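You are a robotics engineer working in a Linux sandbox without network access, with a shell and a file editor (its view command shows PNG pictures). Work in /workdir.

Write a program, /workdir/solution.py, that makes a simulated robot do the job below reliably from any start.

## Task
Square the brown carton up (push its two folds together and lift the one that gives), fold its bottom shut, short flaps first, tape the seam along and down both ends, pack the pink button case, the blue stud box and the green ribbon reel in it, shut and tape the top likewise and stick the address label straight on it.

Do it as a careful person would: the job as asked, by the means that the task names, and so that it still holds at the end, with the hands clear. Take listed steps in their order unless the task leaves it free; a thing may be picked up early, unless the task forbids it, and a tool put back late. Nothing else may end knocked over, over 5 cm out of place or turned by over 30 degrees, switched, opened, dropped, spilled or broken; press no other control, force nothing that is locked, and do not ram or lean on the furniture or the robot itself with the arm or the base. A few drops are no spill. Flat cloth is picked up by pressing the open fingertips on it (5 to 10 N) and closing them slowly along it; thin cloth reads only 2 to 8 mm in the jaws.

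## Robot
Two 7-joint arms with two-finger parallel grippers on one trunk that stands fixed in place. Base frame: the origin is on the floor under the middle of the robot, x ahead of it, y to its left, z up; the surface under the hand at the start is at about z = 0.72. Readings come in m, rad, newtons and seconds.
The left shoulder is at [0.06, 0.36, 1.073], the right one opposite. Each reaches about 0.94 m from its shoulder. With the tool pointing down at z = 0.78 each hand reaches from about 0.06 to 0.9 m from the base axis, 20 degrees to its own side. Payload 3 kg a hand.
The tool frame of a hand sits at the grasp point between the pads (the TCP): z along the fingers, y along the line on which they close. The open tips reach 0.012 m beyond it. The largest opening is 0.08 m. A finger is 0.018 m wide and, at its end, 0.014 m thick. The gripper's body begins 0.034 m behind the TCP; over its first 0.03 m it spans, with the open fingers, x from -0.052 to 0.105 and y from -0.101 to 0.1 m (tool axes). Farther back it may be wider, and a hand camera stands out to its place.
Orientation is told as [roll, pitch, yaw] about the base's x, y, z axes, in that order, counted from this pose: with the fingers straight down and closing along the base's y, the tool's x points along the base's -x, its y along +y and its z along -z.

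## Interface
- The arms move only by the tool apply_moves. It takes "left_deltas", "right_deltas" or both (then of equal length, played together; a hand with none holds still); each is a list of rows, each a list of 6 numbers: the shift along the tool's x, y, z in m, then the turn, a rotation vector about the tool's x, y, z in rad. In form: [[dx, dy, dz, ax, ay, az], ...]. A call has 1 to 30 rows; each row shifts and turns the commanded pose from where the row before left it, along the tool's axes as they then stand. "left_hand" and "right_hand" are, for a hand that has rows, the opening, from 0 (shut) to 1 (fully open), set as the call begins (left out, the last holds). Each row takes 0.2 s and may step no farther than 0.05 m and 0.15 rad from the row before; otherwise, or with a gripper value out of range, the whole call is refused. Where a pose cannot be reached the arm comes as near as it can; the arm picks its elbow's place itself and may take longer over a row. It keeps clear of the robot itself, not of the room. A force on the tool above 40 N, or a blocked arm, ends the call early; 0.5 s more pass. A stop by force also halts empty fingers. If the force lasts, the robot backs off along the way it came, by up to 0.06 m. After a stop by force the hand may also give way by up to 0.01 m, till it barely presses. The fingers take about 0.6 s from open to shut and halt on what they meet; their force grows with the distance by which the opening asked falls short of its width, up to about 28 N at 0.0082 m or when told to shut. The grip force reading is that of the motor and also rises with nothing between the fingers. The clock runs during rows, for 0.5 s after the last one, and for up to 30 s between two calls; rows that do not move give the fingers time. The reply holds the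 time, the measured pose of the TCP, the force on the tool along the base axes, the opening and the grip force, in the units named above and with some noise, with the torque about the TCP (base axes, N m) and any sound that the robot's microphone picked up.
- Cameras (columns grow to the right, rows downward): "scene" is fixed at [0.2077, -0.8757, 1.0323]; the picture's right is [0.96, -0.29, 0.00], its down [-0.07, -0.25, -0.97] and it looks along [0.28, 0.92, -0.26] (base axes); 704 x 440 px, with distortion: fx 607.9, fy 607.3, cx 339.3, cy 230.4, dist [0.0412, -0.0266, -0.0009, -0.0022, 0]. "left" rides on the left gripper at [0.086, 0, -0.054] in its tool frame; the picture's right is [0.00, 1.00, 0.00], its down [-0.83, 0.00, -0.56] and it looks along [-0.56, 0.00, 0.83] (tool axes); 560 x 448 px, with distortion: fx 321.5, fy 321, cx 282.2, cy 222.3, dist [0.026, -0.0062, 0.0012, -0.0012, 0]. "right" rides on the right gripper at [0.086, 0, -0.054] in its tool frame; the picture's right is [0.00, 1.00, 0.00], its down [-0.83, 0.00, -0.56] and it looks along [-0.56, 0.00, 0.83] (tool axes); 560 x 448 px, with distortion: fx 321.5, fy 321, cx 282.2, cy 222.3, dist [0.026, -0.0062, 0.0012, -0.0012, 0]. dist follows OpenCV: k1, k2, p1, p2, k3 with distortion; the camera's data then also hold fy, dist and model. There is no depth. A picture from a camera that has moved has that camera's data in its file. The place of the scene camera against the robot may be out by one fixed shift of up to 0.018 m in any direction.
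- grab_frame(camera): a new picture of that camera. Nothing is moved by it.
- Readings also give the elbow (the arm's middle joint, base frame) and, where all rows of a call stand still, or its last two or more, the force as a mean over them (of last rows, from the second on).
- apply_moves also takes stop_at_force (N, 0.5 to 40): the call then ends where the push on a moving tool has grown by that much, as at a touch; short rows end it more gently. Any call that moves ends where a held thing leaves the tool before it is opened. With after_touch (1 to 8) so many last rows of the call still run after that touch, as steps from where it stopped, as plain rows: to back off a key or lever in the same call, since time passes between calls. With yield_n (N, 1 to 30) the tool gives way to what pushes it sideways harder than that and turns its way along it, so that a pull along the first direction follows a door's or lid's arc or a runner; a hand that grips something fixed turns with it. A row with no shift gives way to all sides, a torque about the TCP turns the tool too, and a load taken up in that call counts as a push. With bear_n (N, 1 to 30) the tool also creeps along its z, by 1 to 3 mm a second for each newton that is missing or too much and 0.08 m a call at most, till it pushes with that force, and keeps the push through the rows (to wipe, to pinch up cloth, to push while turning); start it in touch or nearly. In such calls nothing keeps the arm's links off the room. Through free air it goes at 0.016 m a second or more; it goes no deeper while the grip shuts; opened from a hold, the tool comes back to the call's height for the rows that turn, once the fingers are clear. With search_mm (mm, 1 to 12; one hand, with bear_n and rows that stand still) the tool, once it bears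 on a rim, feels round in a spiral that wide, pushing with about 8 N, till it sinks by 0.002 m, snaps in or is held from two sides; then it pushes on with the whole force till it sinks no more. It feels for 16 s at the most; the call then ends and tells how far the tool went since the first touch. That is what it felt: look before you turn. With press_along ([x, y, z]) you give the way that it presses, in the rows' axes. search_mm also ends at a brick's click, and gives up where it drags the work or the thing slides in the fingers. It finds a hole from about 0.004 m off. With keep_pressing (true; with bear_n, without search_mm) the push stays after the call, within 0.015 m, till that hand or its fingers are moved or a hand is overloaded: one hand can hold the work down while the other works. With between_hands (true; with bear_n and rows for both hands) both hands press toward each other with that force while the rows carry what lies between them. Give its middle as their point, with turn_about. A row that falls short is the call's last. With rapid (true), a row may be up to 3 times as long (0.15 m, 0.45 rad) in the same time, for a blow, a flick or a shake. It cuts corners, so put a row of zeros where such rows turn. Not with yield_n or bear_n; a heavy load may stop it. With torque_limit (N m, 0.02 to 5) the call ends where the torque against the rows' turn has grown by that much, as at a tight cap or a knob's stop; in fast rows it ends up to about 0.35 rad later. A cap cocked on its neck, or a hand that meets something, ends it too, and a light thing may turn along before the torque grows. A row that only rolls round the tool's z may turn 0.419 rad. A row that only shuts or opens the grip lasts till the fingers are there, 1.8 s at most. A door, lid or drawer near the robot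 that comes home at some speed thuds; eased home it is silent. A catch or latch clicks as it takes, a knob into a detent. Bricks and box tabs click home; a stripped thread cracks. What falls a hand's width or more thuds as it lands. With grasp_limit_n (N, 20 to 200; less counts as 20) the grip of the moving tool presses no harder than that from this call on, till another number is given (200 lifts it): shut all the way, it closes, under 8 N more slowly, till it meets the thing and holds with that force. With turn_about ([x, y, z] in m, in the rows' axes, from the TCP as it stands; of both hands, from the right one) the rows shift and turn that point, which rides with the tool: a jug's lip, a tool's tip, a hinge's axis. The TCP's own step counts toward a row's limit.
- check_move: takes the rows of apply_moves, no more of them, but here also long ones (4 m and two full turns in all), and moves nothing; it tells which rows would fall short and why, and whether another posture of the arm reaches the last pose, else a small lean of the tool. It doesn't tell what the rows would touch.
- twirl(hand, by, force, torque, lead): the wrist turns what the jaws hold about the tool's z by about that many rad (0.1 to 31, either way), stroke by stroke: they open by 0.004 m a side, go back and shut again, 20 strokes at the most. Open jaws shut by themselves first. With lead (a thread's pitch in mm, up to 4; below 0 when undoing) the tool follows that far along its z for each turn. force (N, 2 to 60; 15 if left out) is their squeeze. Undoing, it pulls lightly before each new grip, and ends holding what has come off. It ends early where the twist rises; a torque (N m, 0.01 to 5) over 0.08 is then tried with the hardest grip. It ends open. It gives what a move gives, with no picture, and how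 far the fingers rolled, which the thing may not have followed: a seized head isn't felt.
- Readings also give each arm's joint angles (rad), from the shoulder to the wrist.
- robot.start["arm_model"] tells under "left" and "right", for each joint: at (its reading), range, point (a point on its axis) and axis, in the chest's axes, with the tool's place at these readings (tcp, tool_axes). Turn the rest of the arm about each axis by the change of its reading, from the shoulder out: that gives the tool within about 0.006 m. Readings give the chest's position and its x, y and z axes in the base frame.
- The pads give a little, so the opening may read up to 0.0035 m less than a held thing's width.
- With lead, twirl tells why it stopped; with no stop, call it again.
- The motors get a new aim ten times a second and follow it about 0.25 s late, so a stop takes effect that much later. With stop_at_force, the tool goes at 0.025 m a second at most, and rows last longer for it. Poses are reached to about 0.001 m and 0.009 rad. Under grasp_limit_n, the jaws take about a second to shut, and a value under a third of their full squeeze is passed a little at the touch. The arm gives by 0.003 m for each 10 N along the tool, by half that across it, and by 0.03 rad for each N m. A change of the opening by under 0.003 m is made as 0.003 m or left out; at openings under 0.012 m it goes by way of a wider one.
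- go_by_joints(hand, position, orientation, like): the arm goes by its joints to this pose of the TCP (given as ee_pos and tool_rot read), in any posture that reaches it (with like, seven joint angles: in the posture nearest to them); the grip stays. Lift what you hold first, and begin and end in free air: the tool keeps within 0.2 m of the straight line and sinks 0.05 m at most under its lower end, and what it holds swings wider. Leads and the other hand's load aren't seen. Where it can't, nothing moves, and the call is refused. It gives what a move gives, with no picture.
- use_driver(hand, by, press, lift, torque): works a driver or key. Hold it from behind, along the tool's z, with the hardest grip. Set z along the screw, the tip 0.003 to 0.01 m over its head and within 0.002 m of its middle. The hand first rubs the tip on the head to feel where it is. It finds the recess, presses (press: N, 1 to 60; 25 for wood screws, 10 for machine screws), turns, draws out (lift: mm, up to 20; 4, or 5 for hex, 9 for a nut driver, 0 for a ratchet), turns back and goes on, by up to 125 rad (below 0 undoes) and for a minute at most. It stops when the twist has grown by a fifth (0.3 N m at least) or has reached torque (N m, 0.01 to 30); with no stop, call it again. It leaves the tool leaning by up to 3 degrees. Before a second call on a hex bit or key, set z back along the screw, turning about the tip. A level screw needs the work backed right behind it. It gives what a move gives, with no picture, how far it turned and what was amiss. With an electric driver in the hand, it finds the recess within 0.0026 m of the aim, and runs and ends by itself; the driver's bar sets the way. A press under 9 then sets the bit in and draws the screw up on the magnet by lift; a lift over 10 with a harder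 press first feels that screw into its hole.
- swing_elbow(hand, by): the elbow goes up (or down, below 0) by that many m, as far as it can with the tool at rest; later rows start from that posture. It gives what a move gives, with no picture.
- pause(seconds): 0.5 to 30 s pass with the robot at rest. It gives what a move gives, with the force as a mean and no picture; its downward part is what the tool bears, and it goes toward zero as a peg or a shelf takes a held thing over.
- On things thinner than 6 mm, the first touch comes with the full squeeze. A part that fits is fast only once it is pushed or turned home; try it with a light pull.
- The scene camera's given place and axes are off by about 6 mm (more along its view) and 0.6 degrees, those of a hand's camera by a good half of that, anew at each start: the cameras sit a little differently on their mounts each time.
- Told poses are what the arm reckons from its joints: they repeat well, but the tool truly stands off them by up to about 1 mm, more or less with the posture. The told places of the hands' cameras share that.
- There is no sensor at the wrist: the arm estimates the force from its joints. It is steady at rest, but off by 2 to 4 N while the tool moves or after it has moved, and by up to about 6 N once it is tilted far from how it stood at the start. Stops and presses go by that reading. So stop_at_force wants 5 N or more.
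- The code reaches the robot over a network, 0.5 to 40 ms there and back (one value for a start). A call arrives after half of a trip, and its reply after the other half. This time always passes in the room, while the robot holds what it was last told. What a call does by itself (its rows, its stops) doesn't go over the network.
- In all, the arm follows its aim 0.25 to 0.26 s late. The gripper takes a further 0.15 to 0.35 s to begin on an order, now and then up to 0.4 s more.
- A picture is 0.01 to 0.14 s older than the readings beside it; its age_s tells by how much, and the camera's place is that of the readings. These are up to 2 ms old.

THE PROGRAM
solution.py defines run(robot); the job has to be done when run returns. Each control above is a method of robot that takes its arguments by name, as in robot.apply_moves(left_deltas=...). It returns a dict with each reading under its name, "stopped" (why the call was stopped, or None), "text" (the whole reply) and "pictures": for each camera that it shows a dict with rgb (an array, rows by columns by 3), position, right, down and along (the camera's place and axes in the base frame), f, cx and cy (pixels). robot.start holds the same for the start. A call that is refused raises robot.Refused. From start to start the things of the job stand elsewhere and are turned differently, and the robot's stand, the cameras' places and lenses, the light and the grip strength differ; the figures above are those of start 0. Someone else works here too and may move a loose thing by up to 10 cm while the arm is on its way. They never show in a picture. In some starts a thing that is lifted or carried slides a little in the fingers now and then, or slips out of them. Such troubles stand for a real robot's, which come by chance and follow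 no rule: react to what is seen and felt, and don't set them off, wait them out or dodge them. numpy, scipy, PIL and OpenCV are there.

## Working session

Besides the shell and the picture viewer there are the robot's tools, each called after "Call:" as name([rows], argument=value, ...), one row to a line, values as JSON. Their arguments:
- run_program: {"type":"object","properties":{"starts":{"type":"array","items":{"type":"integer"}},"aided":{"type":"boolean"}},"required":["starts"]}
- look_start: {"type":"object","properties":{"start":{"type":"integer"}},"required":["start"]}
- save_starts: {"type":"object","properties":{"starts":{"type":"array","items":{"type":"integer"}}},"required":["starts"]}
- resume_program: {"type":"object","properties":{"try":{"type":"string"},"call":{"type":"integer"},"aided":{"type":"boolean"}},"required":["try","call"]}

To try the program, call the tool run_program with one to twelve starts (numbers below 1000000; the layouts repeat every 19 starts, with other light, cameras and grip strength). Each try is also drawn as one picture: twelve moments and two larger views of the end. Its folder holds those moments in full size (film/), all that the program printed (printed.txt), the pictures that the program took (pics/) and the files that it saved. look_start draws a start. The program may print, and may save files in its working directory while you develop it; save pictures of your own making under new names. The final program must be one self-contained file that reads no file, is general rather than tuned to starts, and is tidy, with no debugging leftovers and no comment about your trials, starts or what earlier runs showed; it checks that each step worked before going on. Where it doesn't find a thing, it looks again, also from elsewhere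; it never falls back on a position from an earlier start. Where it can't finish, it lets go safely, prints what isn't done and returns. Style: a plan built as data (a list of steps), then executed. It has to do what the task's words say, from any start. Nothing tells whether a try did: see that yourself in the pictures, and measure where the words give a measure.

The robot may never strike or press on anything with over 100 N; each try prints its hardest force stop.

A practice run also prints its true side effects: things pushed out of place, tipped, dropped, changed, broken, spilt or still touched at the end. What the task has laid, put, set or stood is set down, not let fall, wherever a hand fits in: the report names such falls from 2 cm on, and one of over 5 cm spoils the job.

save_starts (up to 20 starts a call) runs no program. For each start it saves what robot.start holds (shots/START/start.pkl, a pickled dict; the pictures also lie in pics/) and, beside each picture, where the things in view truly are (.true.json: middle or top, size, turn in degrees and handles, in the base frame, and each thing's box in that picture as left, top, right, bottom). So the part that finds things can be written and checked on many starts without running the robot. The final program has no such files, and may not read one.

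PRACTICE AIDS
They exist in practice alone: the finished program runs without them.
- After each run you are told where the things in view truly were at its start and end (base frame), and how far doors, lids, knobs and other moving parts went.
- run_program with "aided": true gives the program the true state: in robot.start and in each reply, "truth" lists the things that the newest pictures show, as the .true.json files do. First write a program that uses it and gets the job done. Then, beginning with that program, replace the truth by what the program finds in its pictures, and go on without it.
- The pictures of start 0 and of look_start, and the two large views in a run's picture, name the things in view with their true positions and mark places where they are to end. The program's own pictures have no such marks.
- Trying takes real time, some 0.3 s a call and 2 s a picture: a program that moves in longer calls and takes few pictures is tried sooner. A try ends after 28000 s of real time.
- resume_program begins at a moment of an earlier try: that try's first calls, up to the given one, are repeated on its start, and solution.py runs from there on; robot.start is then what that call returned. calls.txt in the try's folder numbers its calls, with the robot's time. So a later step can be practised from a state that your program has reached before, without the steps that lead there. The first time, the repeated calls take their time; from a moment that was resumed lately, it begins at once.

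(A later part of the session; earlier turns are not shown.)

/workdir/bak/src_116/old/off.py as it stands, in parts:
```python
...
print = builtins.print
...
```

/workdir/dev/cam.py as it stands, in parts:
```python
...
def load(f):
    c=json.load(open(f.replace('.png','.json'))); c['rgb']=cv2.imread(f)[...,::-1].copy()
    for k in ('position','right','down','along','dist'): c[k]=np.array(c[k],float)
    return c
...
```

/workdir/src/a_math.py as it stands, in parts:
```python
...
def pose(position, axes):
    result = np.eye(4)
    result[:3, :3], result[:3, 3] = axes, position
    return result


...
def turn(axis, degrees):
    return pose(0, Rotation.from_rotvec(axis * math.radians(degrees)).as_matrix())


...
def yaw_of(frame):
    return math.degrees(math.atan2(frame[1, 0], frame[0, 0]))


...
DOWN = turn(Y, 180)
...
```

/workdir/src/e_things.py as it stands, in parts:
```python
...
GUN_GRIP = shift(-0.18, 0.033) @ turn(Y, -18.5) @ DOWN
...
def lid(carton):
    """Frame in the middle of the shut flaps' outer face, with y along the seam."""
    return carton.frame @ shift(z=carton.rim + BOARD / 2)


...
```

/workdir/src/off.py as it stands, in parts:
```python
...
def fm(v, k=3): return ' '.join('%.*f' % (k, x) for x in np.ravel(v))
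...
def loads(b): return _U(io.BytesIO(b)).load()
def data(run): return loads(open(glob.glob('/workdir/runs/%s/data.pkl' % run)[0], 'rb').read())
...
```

```bash
cd /workdir; cat src/c_rig.py
```

```text
# ---------------------------------------------------------------- obstacles and motion

class Trouble(Exception):
    """A step did not go as it should."""


class OutOfReach(Trouble):
    """An arm did not get to where it should, though it struck nothing."""


def require(condition, complaint, kind=Trouble):
    if not condition:
        raise kind(complaint)


Box = namedtuple("Box", "frame half")
Leg = namedtuple("Leg", "poses step gap hold", defaults=(0.02, None, 0))
Motion = namedtuple("Motion", "legs work note onward", defaults=((), None, {}))
STAND = [Box(shift(-0.1, 0, 0.54), vec(0.27, 0.6, 0.2)), Box(shift(-0.167, 0, 1.2), vec(0.05, 0.05, 0.5)),
         Box(shift(-0.09, 0, 1.55), vec(0.12, 0.06, 0.12))]
CREEP, GENTLE = 0.0018, 0.006
ROOMY, AWKWARD, SNUG = 0.04, 0.0155, 0.012
Effort = namedtuple("Effort", "samples gap")
EFFORTS = [Effort(0, 0.028), Effort(40, 0.028), Effort(250, 0.028), Effort(250, 0.02), Effort(600, 0.013)]
ARMS_APART = 0.005
ELBOW_LEVER = 0.3
JOINT_WEIGHTS = vec(1, 1, 0.8, 0.8, 0.5, 0.4, 0.2)
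REST = vec(-0.2, -0.6, 0, 2.45, 0, 1.29, -0.2)
ASIDE = vec(-0.9, -0.6, 0, 2.45, 0, 1.29, -0.2)


def box_gap(balls, boxes):
    """Least distance of each set of balls from the boxes."""
    gap = np.full(balls.shape[:-2], 1.0)
    flat = balls.reshape(-1, 4)
    for frame, half in boxes if len(flat) else ():
        beyond = np.abs((flat[:, :3] - frame[:3, 3]) @ frame[:3, :3]).T - half[:, None]
        outside = np.maximum(beyond, 0)
        distance = np.sqrt((outside * outside).sum(0)) + np.minimum(beyond.max(0), 0) - flat[:, 3]
        gap = np.minimum(gap, distance.reshape(balls.shape[:-1]).min(-1))
    return gap


def paths_of(legs):
    """Each hand's poses through the legs; a hand that a pose doesn't name stays where it is."""
    poses = [each for leg in legs for each in leg.poses]
    now = {hand: next(each[hand] for each in poses if hand in each) for hand in HANDS if any(hand in each for each in poses)}
    paths = {hand: [] for hand in now}
    for each in poses:
        now.update(each)
        for hand in now:
            paths[hand].append(now[hand])
    return paths


def with_lead_in(motion, keep):
    """Where a first pose is too near the shoulder to be taken by the joints, the motion begins farther out."""
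    first = {hand: path[0] for hand, path in paths_of(motion.legs).items()}
    entry = dict(first)
    for hand, target in first.items():
        outward = (target @ shift(z=-FLANGE_TO_TCP))[:2, 3] - shoulder(hand)[:2]
        for distance in () if hand in keep else (0, 0.025, 0.05, 0.075):
            entry[hand] = shift(*outward * distance / np.linalg.norm(outward)) @ target
            if len(postures(hand, entry[hand])) >= 30:
                break
        else:
            entry[hand] = target
    return motion._replace(legs=[motion.legs[0]._replace(poses=[entry, first] + motion.legs[0].poses)] + motion.legs[1:])


def merit(first, second, between=1.0):
    return min(first[0], second[0], between, ROOMY) + first[1] + second[1]


def alike(first, second):
    return all(np.abs(first[hand] - second[hand]).max() < 0.3 for hand in first)


class Rig:
    """The robot, with what is known of the room around it."""

    def __init__(self, robot):
        self.robot = robot
        self.reading = dict(robot.start)
        self.aim = {hand: self.measured(hand) for hand in HANDS}
        self.load = {hand: NOTHING for hand in HANDS}
        self.obstacles = {"stand": STAND}
        self.sounds = []
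        self.random = np.random.default_rng(0)

    def call(self, control, **arguments):
        try:
            reply = getattr(self.robot, control)(**arguments)
        except self.robot.Refused as refusal:
            raise Trouble(f"the robot refused {control}: {refusal}") from refusal
        self.reading.update(reply)
        self.sounds += [sound.strip() for sound in str(reply.get("heard", "")).split(",") if sound]
        return reply

    def measured(self, hand):
        axes = Rotation.from_euler("xyz", self.reading[hand + "_tool_rot"]).as_matrix()
        return pose(self.reading[hand + "_ee_pos"], axes) @ DOWN

    def joints(self, hand):
        return vec(*self.reading[hand + "_joint angles"])

    def force(self, hand):
        return vec(*self.reading[hand + "_wrist_force"])

    def give(self, hand):
        """How far a hand is pushed off its aim."""
        return (self.measured(hand) - self.aim[hand])[:3, 3]

    def gap(self, hand):
        return self.reading[hand + "_finger_gap"]

    def wait(self, seconds):
        self.call("pause", seconds=seconds)

    def move(self, paths, gap=None, step=0.035, bumps=2, **options):
        """Plays tool paths, {hand: [pose, ...]}. Where a slow one is stopped at a touch, it creeps on from there."""
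        steps = subdivide(self.aim, paths, step, min(0.12, 0.03 + 5 * step))
        for first in range(0, max(map(len, steps.values())), 30):
            parts, arguments = {hand: poses[first:first + 30] for hand, poses in steps.items()}, {}
            for hand, part in parts.items():
                arguments[hand + "_deltas"] = [difference(a, b).tolist() for a, b in zip([self.aim[hand]] + part, part)]
                if gap is not None:
                    arguments[hand + "_hand"] = gap / FULL_GAP
            reply = self.call("apply_moves", **arguments, **options)
            if reply["stopped"] or "out of reach" in reply["text"]:
                self.aim = {hand: self.measured(hand) for hand in HANDS}
                require(reply["stopped"], "a pose was out of reach", OutOfReach)
                require(bumps and step <= GENTLE and "force" in reply["stopped"], reply["stopped"])
                row = first + np.argmin(sum(vec(*(apart(self.aim[hand], each) for each in part)) for hand, part in parts.items()))
                self.move({hand: poses[row:row + 3] for hand, poses in steps.items()}, gap, CREEP, 0)
                self.move({hand: poses[row + 3:] or poses[-1:] for hand, poses in steps.items()}, gap, step, bumps - 1)
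                return
            self.aim.update({hand: part[-1] for hand, part in parts.items()})

    def boxes(self, without=()):
        return [box for name, boxes in self.obstacles.items() if name not in without for box in boxes]

    def balls(self, hand, joints=None, gap=None):
        fingers = finger_balls(self.gap(hand) if gap is None else gap)
        return arm_balls(hand, self.joints(hand) if joints is None else joints, np.vstack([fingers, self.load[hand]]))

    def tool_gap(self, balls, work=()):
        """Distance of a hand's balls from the room. At work, the hand may touch the work and its fingers the table."""
        body = len(HAND_BALLS)
        return np.minimum(box_gap(balls[..., :body, :], self.boxes(work)),
                          box_gap(balls[..., body:, :], self.boxes((*work, "table") if work else ())))

    def widest(self, hand, motion):
        gaps = [leg.gap for leg in motion.legs if leg.gap is not None and hand in leg.poses[-1]]
        return max(gaps, default=self.gap(hand))

    def hand_balls(self, motion):
        """The balls of each hand alone along a motion."""
        for hand, path in paths_of(motion.legs).items():
            poses = np.array(subdivide({hand: path[0]}, {hand: path + motion.onward.get(hand, [])}, 0.02, 0.15)[hand])
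            balls = np.vstack([HAND_BALLS, finger_balls(self.widest(hand, motion)), self.load[hand]])
            yield placed_balls(poses[:, :3, 3], poses[:, :3, :3], balls)

    def hand_gap(self, motion):
        """Distance of the hands alone from the room: a quick test before the arms are planned."""
        return min(self.tool_gap(balls, motion.work).min() for balls in self.hand_balls(motion))

    def sweeps(self, hand, first, steps, gap, work):
        """Follows a path from each first posture; gives (clearance, ease, posture, balls on the way), the best first."""
        found = []
        for joints in follow(hand, first, steps):
            balls = self.balls(hand, joints, gap)
            if not found:
                hand_room = min(self.tool_gap(balls[:, ARM_BALLS:], work).min(),
                                box_gap(balls[:, WRIST_BALLS:ARM_BALLS], self.boxes(work)).min())
            room = min(hand_room, box_gap(balls[:, BASE_BALLS:WRIST_BALLS], self.boxes()).min(), own_gap(balls).min())
            room = min(room, fold_gap(balls).min(), ELBOW_LEVER * (JOINT_HIGH[3] - joints[:, 3].max()) - 0.004)
            margin, swing = joint_margin(joints).min(), np.abs(np.diff(joints, axis=0)).max()
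            room = min(room, AWKWARD) if margin < 0.06 or swing > 0.7 else room
            ease = (0.03 * min(margin, 0.4) + 0.1 * min(margin, 0.1) - 0.02 * max(swing - 0.4, 0)
                    - 0.001 * np.abs(joints[0] - self.joints(hand)).sum())
            found.append((room, ease, joints[0], balls))
        return sorted(found, key=lambda sweep: -min(sweep[0], ROOMY) - sweep[1])

    def rate(self, motion, keep=(), shunned=()):
        """The clearance that a motion leaves, and the best postures to begin it in; a hand without a part goes to rest.

        The hands in keep stay in the postures that they have; postures like the shunned ones are not chosen.
        """
        paths = paths_of(motion.legs)
        starts = {hand: self.aim[hand] if hand in keep else path[0] for hand, path in paths.items()}
        steps = subdivide(starts, paths, 0.03, 0.14)
        sweeps = []
        for hand, path in paths.items():
            first = self.joints(hand)[None] if hand in keep else postures(hand, starts[hand])
            onward = subdivide({hand: path[-1]}, {hand: motion.onward.get(hand, path[-1:])}, 0.03, 0.14)[hand]
            first = first[::max(1, len(first) // 16)]
            sweeps.append(self.sweeps(hand, first, steps[hand] + onward, self.widest(hand, motion), motion.work) if len(first) else [])
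            if not sweeps[-1]:
                return -1.0, None
        together = len(steps[hand]) + 1
        hands = (*paths, OTHER[hand])[:2]
        if len(paths) == 1:
            rests = [self.joints(hands[1])] if hands[1] in keep else [REST, ASIDE]
            sweeps.append([(1.0, -0.002 * rank, rest, self.balls(hands[1], rest)) for rank, rest in enumerate(rests)])
        best = (-9, None, None)
        for a, b in sorted(itertools.product(*sweeps), key=lambda pair: -merit(*pair)):
            if merit(a, b) <= best[0]:
                break
            between = ball_gap(a[3][:together], b[3][:together]).min() - ARMS_APART
            goals = {hand: sweep[2] for hand, sweep in zip(hands, (a, b)) if hand not in keep}
            if merit(a, b, between) > best[0] and not any(alike(goals, each) for each in shunned):
                best = (merit(a, b, between), min(a[0], b[0], between), goals)
        return best[1:]

    def choose(self, motions, keep=(), shunned=(), enough=ROOMY / 2, bearable=-1.0):
        """The first motion that leaves enough room, else the roomiest: (clearance, postures, motion).

        After ten motions it makes do with the best so far, if that one's room is bearable.
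        """
        motions = list(motions)
        quick = [min(self.hand_gap(motion), enough) for motion in motions]
        best = (-1.0, None, None)
        for rank, index in enumerate(np.argsort(-np.round(quick, 3), kind="stable")):
            if best[0] >= quick[index] - 0.002 or rank >= 10 and best[0] >= bearable:
                break
            motion = with_lead_in(motions[index], keep)
            room, goals = self.rate(motion, keep, shunned)
            if room > best[0]:
                best = (room, goals, motion)
        return best

    def clearance(self, hand, joints, others):
        balls = self.balls(hand, joints)
        return np.minimum.reduce([box_gap(balls[:, BASE_BALLS:], self.boxes()), own_gap(balls), ball_gap(balls, others)])

    def route(self, hand, goal, standing, effort):
        """Joint angles to pass on a clear way to one arm's goal, or None: two random trees are grown till they meet."""
        start, others = standing[hand], self.balls(OTHER[hand], standing[OTHER[hand]])[0]
        ends = np.array([start, goal])
        end_room = self.clearance(hand, ends, others)

        def advance(first, last):
            """The farthest clear point on a straight leg; near a tight end the way may be as tight as that end."""
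            leg = np.linspace(first, last, int(np.abs(last - first).max() / 0.04) + 2)
            away = np.abs(leg[:, None] - ends).max(-1)
            needed = np.minimum(effort.gap, (end_room - 0.002 + 0.04 * away).min(1))
            blocked = np.flatnonzero(self.clearance(hand, leg, others) < needed)
            return leg[max(blocked[0] - 2, 0)] if len(blocked) else last

        def reaches(first, last):
            return advance(first, last) is last

        def grow(tree, target):
            branch = min(tree, key=lambda nodes: np.linalg.norm((nodes[-1] - target) * JOINT_WEIGHTS))
            tree.append(branch + [advance(branch[-1], target)])
            return tree[-1]

        if reaches(start, goal):
            return [goal]
        trees = [[start]], [[goal]]
        for attempt in range(effort.samples):
            around = (start, goal, REST, (start + goal) / 2)[self.random.integers(4)]
            sample = around + self.random.normal(size=7) * self.random.uniform(0.15, 0.8)
            own = grow(trees[attempt % 2], np.clip(sample, JOINT_LOW + 0.25, JOINT_HIGH - 0.25))
            other = grow(trees[1 - attempt % 2], own[-1])
            if other[-1] is own[-1]:
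                way = own + other[-2::-1] if attempt % 2 == 0 else other + own[-2::-1]
                short = [0]
                while short[-1] < len(way) - 1:
                    short.append(next((k for k in range(len(way) - 1, short[-1] + 1, -1) if reaches(way[short[-1]], way[k])),
                                      short[-1] + 1))
                return [way[k] for k in short[1:]]
        return None

    def travel(self, hand, route):
        """Goes by the joints, in legs short enough to stay on the checked way; by rows where a leg is refused."""
        for end in route:
            legs = np.linspace(self.joints(hand), end, math.ceil(np.abs(end - self.joints(hand)).max()) + 1)[1:]
            for joints in np.clip(legs, JOINT_LOW + 0.2, JOINT_HIGH - 0.2):
                target = tool_pose(hand, joints)
                try:
                    reply = self.call("go_by_joints", hand=hand, position=target[:3, 3].tolist(), like=joints.tolist(),
                                      orientation=Rotation.from_matrix((target @ DOWN)[:3, :3]).as_euler("xyz").tolist())
                except Trouble:
                    self.move({hand: [tool_pose(hand, between) for between in np.linspace(self.joints(hand), joints, 10)[1:]]})
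                    continue
                if reply["stopped"]:
                    self.aim = {each: self.measured(each) for each in HANDS}
                    raise Trouble(reply["stopped"])
                self.aim[hand] = target

    def routes(self, order, effort):
        """A route for each (hand, goal) in the order, or None. No arm goes nearer to the other one than it has to be in the end."""
        def apart_at(joints):
            return ball_gap(*(self.balls(hand, joints[hand]) for hand in HANDS))[0]

        standing, routes = {hand: self.joints(hand) for hand in HANDS}, []
        needed = min(effort.gap, apart_at(standing | dict(order)))
        for hand, goal in order:
            if apart_at(standing | {hand: goal}) < needed:
                return None
            ways = list(itertools.takewhile(bool, (self.route(hand, goal, standing, effort) for _ in range(3 if effort.samples else 1))))
            if not ways:
                return None
            routes.append((hand, min(ways, key=lambda way: np.abs(np.diff([standing[hand], *way], axis=0) * JOINT_WEIGHTS).sum())))
            standing[hand] = goal
        return routes

    def take_postures(self, goals):
        """Brings the arms to joint goals one after the other, in an order for which there is a way, a straight one if possible."""
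        goals = {hand: goal for hand, goal in goals.items()
                 if np.abs(self.joints(hand) - goal).max() > (0.2 if goal is REST or goal is ASIDE else 0)}
        if not goals:
            return
        orders = [list(goals.items()), list(goals.items())[::-1]][:len(goals)]
        orders += [[(hand, ASIDE)] + order for order in orders for hand, _ in order[1:]]
        routes = next(filter(None, (self.routes(order, effort) for effort in EFFORTS for order in orders)), None)
        require(routes, "the arms find no way to their places", OutOfReach)
        for hand, route in routes:
            self.travel(hand, route)

    def park(self, *hands):
        self.take_postures({hand: REST for hand in hands})

    def prepare(self, motions, keep=(), least=0.0):
        """Chooses among motions and brings the hands to the first poses of the chosen one; if they don't get there, chooses anew."""
        motions, shunned = list(motions), []
        for _ in range(4):
            room, goals, motion = self.choose(motions, keep, shunned, bearable=SNUG)
            require(room >= least, "there is no room for the hands")
            shunned.append(goals)
            with contextlib.suppress(OutOfReach):
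                for _ in range(3):
                    self.take_postures(goals)
                    goals = {hand: joints for hand, joints in goals.items() if np.abs(self.joints(hand) - joints).max() > 0.2}
                    if not goals or self.rate(motion, HANDS)[0] > min(room, ROOMY / 2) - 0.005:
                        return motion
        raise Trouble("the arms don't get into the postures that they need")

    def play(self, legs):
        for leg in legs:
            self.move(paths_of([leg]), leg.gap, leg.step)
            if leg.hold:
                self.wait(leg.hold)

    def perform(self, motions, least=0.0):
        motion = self.prepare(motions, least=least)
        self.play(motion.legs)
        return motion

    def back_off(self, holding):
        """The hands leave whatever they touch: one that holds something goes up, an empty one first opens and draws back."""
        self.aim, paths = {hand: self.measured(hand) for hand in HANDS}, {}
        for hand in HANDS:
            if hand in holding:
                paths[hand] = [self.aim[hand], raised(self.aim[hand], 0.1)]
            elif box_gap(self.balls(hand)[:, ARM_BALLS:], self.boxes())[0] < ROOMY:
                self.move({hand: [self.aim[hand]]}, min(self.gap(hand) + 0.014, FULL_GAP))
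                paths[hand] = [self.aim[hand] @ shift(z=-0.03), raised(self.aim[hand] @ shift(z=-0.03), 0.08)]
        if paths:
            with contextlib.suppress(OutOfReach):
                self.move(paths, step=0.01)

    def put_down(self, hand):
        """Lowers what a hand holds onto whatever is under it, and lets go."""
        with contextlib.suppress(Trouble):
            self.move({hand: [raised(self.aim[hand], TABLE - self.aim[hand][2, 3])]}, step=0.01, stop_at_force=8)
        tool = self.aim[hand]
        self.play([Leg([{hand: tool}], gap=FULL_GAP, hold=1), Leg([{hand: tool @ shift(z=-0.05)}, {hand: raised(tool, 0.15)}], 0.01)])

    def picture(self, camera):
        return self.call("grab_frame", camera=camera)["pictures"][camera]
```

```bash
cd /workdir; cat > /tmp/a.py <<'E'
exec(open('/workdir/src/off.py').read())
T = lambda r, h: pose(r[h + '_ee_pos'], Rotation.from_euler('xyz', r[h + '_tool_rot']).as_matrix()) @ DOWN
for d in sorted(glob.glob('/workdir/runs/11[16]_*') + glob.glob('/workdir/runs/103_*')):
    run = d.split('/')[-1]
    try: DD = data(run); S = pickle.load(open(d + '/states.pkl', 'rb'))
    except Exception as e: continue
    D = DD['reps']
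    for n0, (t, b) in sorted(S.items()):
        s = loads(b)
        if s['index'] not in (8, 21): continue
        c = s['job']['where']['carton']; L = np.linalg.inv(lid(c))
        lk = [l for l in DD['looks'] if l[1] == 'held gun' and n0 < l[2][0]]
        if not lk: continue
        lk = lk[0]; n1 = lk[2][0]; grip = turn(X, 90) @ np.linalg.inv(lk[5].frame) @ T(D[n1], 'right')
        ns = [n for n in range(n1, n1 + 40) if n in D and n + 1 in D and D[n]['control'] == 'apply_moves']
        hold = [n for n in ns if (L @ D[n + 1]['aim']['left'])[2, 3] < 0.015]
        if not hold: print(run, s['index'], 'nohold'); continue
        n = hold[0] if len(hold) < 2 else hold[1]; l = L @ T(D[n], 'left'); a = L @ D[n + 1]['aim']['left']
        cl = [n for n in ns if abs((L @ D[n + 1]['aim']['right'] @ np.linalg.inv(grip))[1, 3] - 0.1) < 0.002]
        g = [L @ T(D[k], 'right') @ np.linalg.inv(grip) for k in cl[:2]]
        print(run[:3], run[9:], s['index'], 'yaw %.0f' % yaw_of(c.frame), 'ang', fm(c.long, 0), fm(c.short, 0), '| e %.1f' % (1000 * (l - a)[2, 3]), 'F %.0f' % D[n]['left_wrist_force'][2], 'hd %.0f' % math.degrees(math.atan2(a[1, 1], a[0, 1])), 'lean %.0f' % math.degrees(math.acos(-a[2, 2])), '| roller', ' '.join(fm(x[1:3, 3] * 1000, 0) for x in g), '| grip', fm((grip @ np.linalg.inv(GUN_GRIP))[:2, 3] * 1000, 0), 'gf', D[n]['right_gripper_force'])
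E
python3 /tmp/a.py 2>&1 | cut -c1-170
```

```text
103 35 8 yaw -16 ang 52 51 96 96 | e 5.0 F 10 hd 125 lean 28 | roller 98 13 | grip 2 0 gf 40.1
103 35 21 yaw -16 ang 48 46 86 84 | e 4.8 F 8 hd 135 lean 25 | roller 99 12 | grip 3 0 gf 40.1
103 38 8 yaw -16 ang 53 52 98 98 | e 4.5 F 13 hd 125 lean 28 | roller 100 13 | grip 2 -0 gf 22.7
103 38 21 yaw -16 ang 48 46 87 85 | e 4.4 F 11 hd 135 lean 25 | roller 99 12 | grip 2 -0 gf 23.0
103 40 8 yaw -21 ang 53 52 96 97 | e 4.5 F 10 hd 135 lean 25 | roller 99 12 | grip 1 0 gf 41.2
103 42 8 yaw -19 ang 53 52 98 97 | e 5.0 F 12 hd 125 lean 28 | roller 99 11 | grip -1 0 gf 41.7
103 42 21 yaw -18 ang 49 48 88 86 | e 4.5 F 10 hd 135 lean 25 | roller 100 9 | grip -2 -0 gf 42.4
103 42 21 yaw -18 ang 87 56 88 86 | e 4.9 F 11 hd 135 lean 25 | roller 99 10 | grip -1 0 gf 41.9
103 48 8 yaw -29 ang 53 52 96 97 | e 4.9 F 13 hd 125 lean 28 | roller 100 12 | grip -0 0 gf 30.9
103 48 21 yaw -28 ang 48 46 87 84 | e 5.3 F 11 hd 135 lean 25 | roller 98 12 | grip 0 0 gf 30.9
103 49 8 yaw -32 ang 53 53 97 99 | e 4.5 F 8 hd 120 lean 35 | roller 99 12 | grip -1 0 gf 25.8
103 49 21 yaw -32 ang 47 47 87 85 | e 4.2 F 8 hd 120 lean 35 | roller 99 11 | grip -2 0 gf 25.8
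103 53 8 yaw -25 ang 53 52 95 95 | e 4.9 F 9 hd 125 lean 20 | roller 100 13 | grip 1 0 gf 29.9
103 53 21 yaw -26 ang 47 46 85 83 | e 4.4 F 11 hd 135 lean 25 | roller 99 10 | grip 1 -0 gf 30.0
103 53 21 yaw -26 ang 84 84 90 | e 4.1 F 7 hd 135 lean 25 | roller 99 11 | grip 2 0 gf 29.6
103 60 8 yaw -15 ang 53 52 98 98 | e 4.1 F 13 hd 120 lean 35 | roller 100 12 | grip 1 0 gf 35.8
103 60 21 yaw -16 ang 49 46 88 85 | e 4.3 F 12 hd 135 lean 25 | roller 99 11 | grip 1 0 gf 35.9
103 62 8 yaw -11 ang 54 52 99 98 | e 4.6 F 10 hd 125 lean 28 | roller 100 11 | grip -1 0 gf 44.0
103 62 21 yaw -11 ang 49 47 88 86 | e 4.2 F 11 hd 135 lean 25 | roller 100 10 | grip -1 -0 gf 44.1
103 64 8 yaw -32 ang 52 52 97 96 | e 4.9 F 10 hd 120 lean 35 | roller 100 14 | grip 3 -0 gf 21.9
103 64 21 yaw -32 ang 47 47 85 82 | e 4.2 F 11 hd 120 lean 35 | roller 99 13 | grip 3 0 gf 22.4
103 64 21 yaw -33 ang 87 88 90 | e 4.0 F 8 hd 125 lean 28 | roller 101 14 | grip 3 -0 gf 21.7
111 55 8 yaw -6 ang 53 52 95 97 | e 4.7 F 11 hd 125 lean 20 | roller 99 16 100 13 | grip 2 0 gf 42.8
111 55 21 yaw -6 ang 48 47 85 84 | e 4.1 F 10 hd 135 lean 25 | roller 100 16 99 12 | grip 1 0 gf 42.9
111 57 8 yaw -21 ang 53 52 97 98 | e 5.2 F 9 hd 125 lean 28 | roller 99 17 99 12 | grip 0 -0 gf 21.3
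111 57 21 yaw -21 ang 48 47 87 85 | e 4.7 F 11 hd 135 lean 25 | roller 100 16 100 12 | grip 1 0 gf 22.2
111 58 8 yaw -19 ang 53 52 97 98 | e 4.0 F 11 hd 120 lean 35 | roller 99 17 99 12 | grip -0 0 gf 41.3
111 58 21 yaw -19 ang 48 48 87 85 | e 4.0 F 10 hd 135 lean 25 | roller 100 17 99 10 | grip -2 0 gf 41.0
111 59 8 yaw -11 ang 53 53 97 98 | e 4.8 F 11 hd 125 lean 28 | roller 100 16 100 12 | grip 0 -0 gf 34.5
111 59 21 yaw -11 ang 48 48 87 84 | e 4.2 F 10 hd 135 lean 25 | roller 100 16 100 12 | grip 1 0 gf 35.1
111 61 8 yaw -19 ang 53 52 98 97 | e 4.6 F 11 hd 120 lean 35 | roller 100 17 99 11 | grip 0 -0 gf 34.7
111 61 21 yaw -19 ang 48 47 87 85 | e 4.4 F 11 hd 135 lean 25 | roller 101 16 99 11 | grip 0 0 gf 34.4
111 63 8 yaw -16 ang 53 52 97 97 | e 4.4 F 12 hd 125 lean 28 | roller 100 17 100 12 | grip 1 0 gf 32.7
111 63 21 yaw -16 ang 48 47 87 85 | e 4.5 F 11 hd 135 lean 25 | roller 100 16 99 11 | grip 2 0 gf 32.3
111 65 8 yaw -21 ang 52 52 95 97 | e 5.2 F 14 hd 135 lean 25 | roller 100 16 99 12 | grip -0 -0 gf 24.6
111 65 21 yaw -22 ang 48 47 85 84 | e 4.3 F 14 hd 135 lean 25 | roller 100 16 100 11 | grip 0 -0 gf 25.0
111 66 8 yaw -32 ang 53 52 96 97 | e 5.2 F 12 hd 120 lean 35 | roller 100 16 99 13 | grip 1 -0 gf 21.4
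111 66 21 yaw -32 ang 48 47 86 85 | e 4.6 F 9 hd 120 lean 35 | roller 100 17 99 12 | grip 0 0 gf 20.2
111 69 8 yaw -33 ang 53 52 97 96 | e 4.4 F 9 hd 120 lean 35 | roller 99 16 99 13 | grip 1 0 gf 25.5
111 69 21 yaw -33 ang 48 47 87 84 | e 4.4 F 9 hd 120 lean 35 | roller 100 16 100 11 | grip 1 0 gf 25.0
111 70 8 yaw -32 ang 53 51 95 97 | e 4.6 F 9 hd 120 lean 35 | roller 100 16 100 14 | grip 3 -0 gf 26.2
111 70 21 yaw -32 ang 48 46 85 83 | e 10.2 F 17 hd 120 lean 35 | roller 107 17 108 11 | grip 4 0 gf 26.5
111 70 21 yaw -37 ang 42 44 85 83 | e 4.5 F 8 hd 135 lean 25 | roller 100 17 99 13 | grip 3 -0 gf 26.4
111 74 8 yaw -6 ang 53 52 97 97 | e 4.6 F 11 hd 125 lean 20 | roller 101 16 100 12 | grip -0 0 gf 22.7
111 74 21 yaw -6 ang 48 46 86 84 | e 4.2 F 10 hd 135 lean 25 | roller 101 -42 101 -13 | grip -19 0 gf 21.4
111 78 8 yaw -11 ang 53 53 97 98 | e 4.6 F 16 hd 120 lean 35 | roller 99 17 99 10 | grip -2 0 gf 30.8
111 78 21 yaw -11 ang 49 47 86 85 | e 4.6 F 11 hd 135 lean 25 | roller 99 17 100 11 | grip 0 0 gf 31.0
116 76 8 yaw -21 ang 53 52 97 96 | e 4.4 F 10 hd 125 lean 28 | roller 100 16 100 11 | grip 1 0 gf 38.4
116 76 21 yaw -21 ang 47 47 87 85 | e 4.4 F 10 hd 135 lean 25 | roller 99 16 100 11 | grip 1 0 gf 37.8
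116 81 8 yaw -12 ang 54 53 97 98 | e 4.5 F 9 hd 120 lean 35 | roller 100 16 100 13 | grip 2 0 gf 23.7
116 81 21 yaw -11 ang 48 47 86 85 | e 4.1 F 8 hd 135 lean 25 | roller 100 16 100 12 | grip 2 0 gf 23.7
116 83 8 yaw -32 ang 52 52 96 96 | e 4.5 F 10 hd 120 lean 35 | roller 99 16 99 12 | grip 0 -0 gf 36.0
116 83 21 yaw -32 ang 48 46 86 84 | e 10.2 F 18 hd 120 lean 35 | roller 108 15 109 11 | grip 1 -0 gf 36.4
116 83 21 yaw -37 ang 43 46 86 84 | e 5.1 F 11 hd 135 lean 25 | roller 99 16 99 11 | grip 0 0 gf 36.0
116 86 8 yaw -29 ang 53 52 96 98 | e 5.4 F 10 hd 125 lean 28 | roller 99 16 100 12 | grip 0 0 gf 30.0
116 86 21 yaw -28 ang 49 47 86 85 | e 5.1 F 10 hd 135 lean 25 | roller 99 17 98 12 | grip 0 -0 gf 30.1
116 88 8 yaw -32 ang 53 53 97 98 | e 4.5 F 13 hd 120 lean 35 | roller 99 17 99 12 | grip 1 0 gf 34.2
116 88 21 yaw -32 ang 48 47 86 85 | e 3.8 F 11 hd 120 lean 35 | roller 99 17 99 12 | grip 1 0 gf 34.1
116 89 8 yaw -32 ang 53 53 96 97 | e 4.7 F 12 hd 120 lean 35 | roller 100 16 99 12 | grip 2 0 gf 36.3
116 89 21 yaw -32 ang 47 46 87 85 | e 10.1 F 19 hd 120 lean 35 | roller 107 15 106 9 | grip 2 -0 gf 35.6
116 90 8 yaw -21 ang 53 51 97 96 | e 4.1 F 8 hd 125 lean 28 | roller 100 16 99 10 | grip -1 0 gf 42.0
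116 90 21 yaw -21 ang 48 46 86 84 | e 3.8 F 7 hd 135 lean 25 | roller 100 16 100 10 | grip -0 -0 gf 41.9
116 91 8 yaw -26 ang 52 51 95 96 | e 4.5 F 8 hd 125 lean 20 | roller 100 16 100 13 | grip 4 -0 gf 43.0
116 91 21 yaw -26 ang 47 45 85 83 | e 4.5 F 8 hd 135 lean 25 | roller 100 17 99 11 | grip 4 0 gf 43.3
116_start92 8 nohold
116 92 8 yaw -15 ang 54 52 97 96 | e 4.7 F 12 hd 125 lean 28 | roller 98 17 98 11 | grip 0 -0 gf 35.1
116 92 21 yaw -16 ang 48 46 87 84 | e 4.7 F 10 hd 135 lean 25 | roller 100 17 99 11 | grip 1 -0 gf 35.0
116 93 8 yaw -5 ang 54 52 97 97 | e 4.6 F 9 hd 125 lean 20 | roller 100 15 100 13 | grip 1 0 gf 25.9
116 93 21 yaw -6 ang 48 47 86 84 | e 4.6 F 6 hd 135 lean 25 | roller 100 17 100 13 | grip 2 -0 gf 26.0
```

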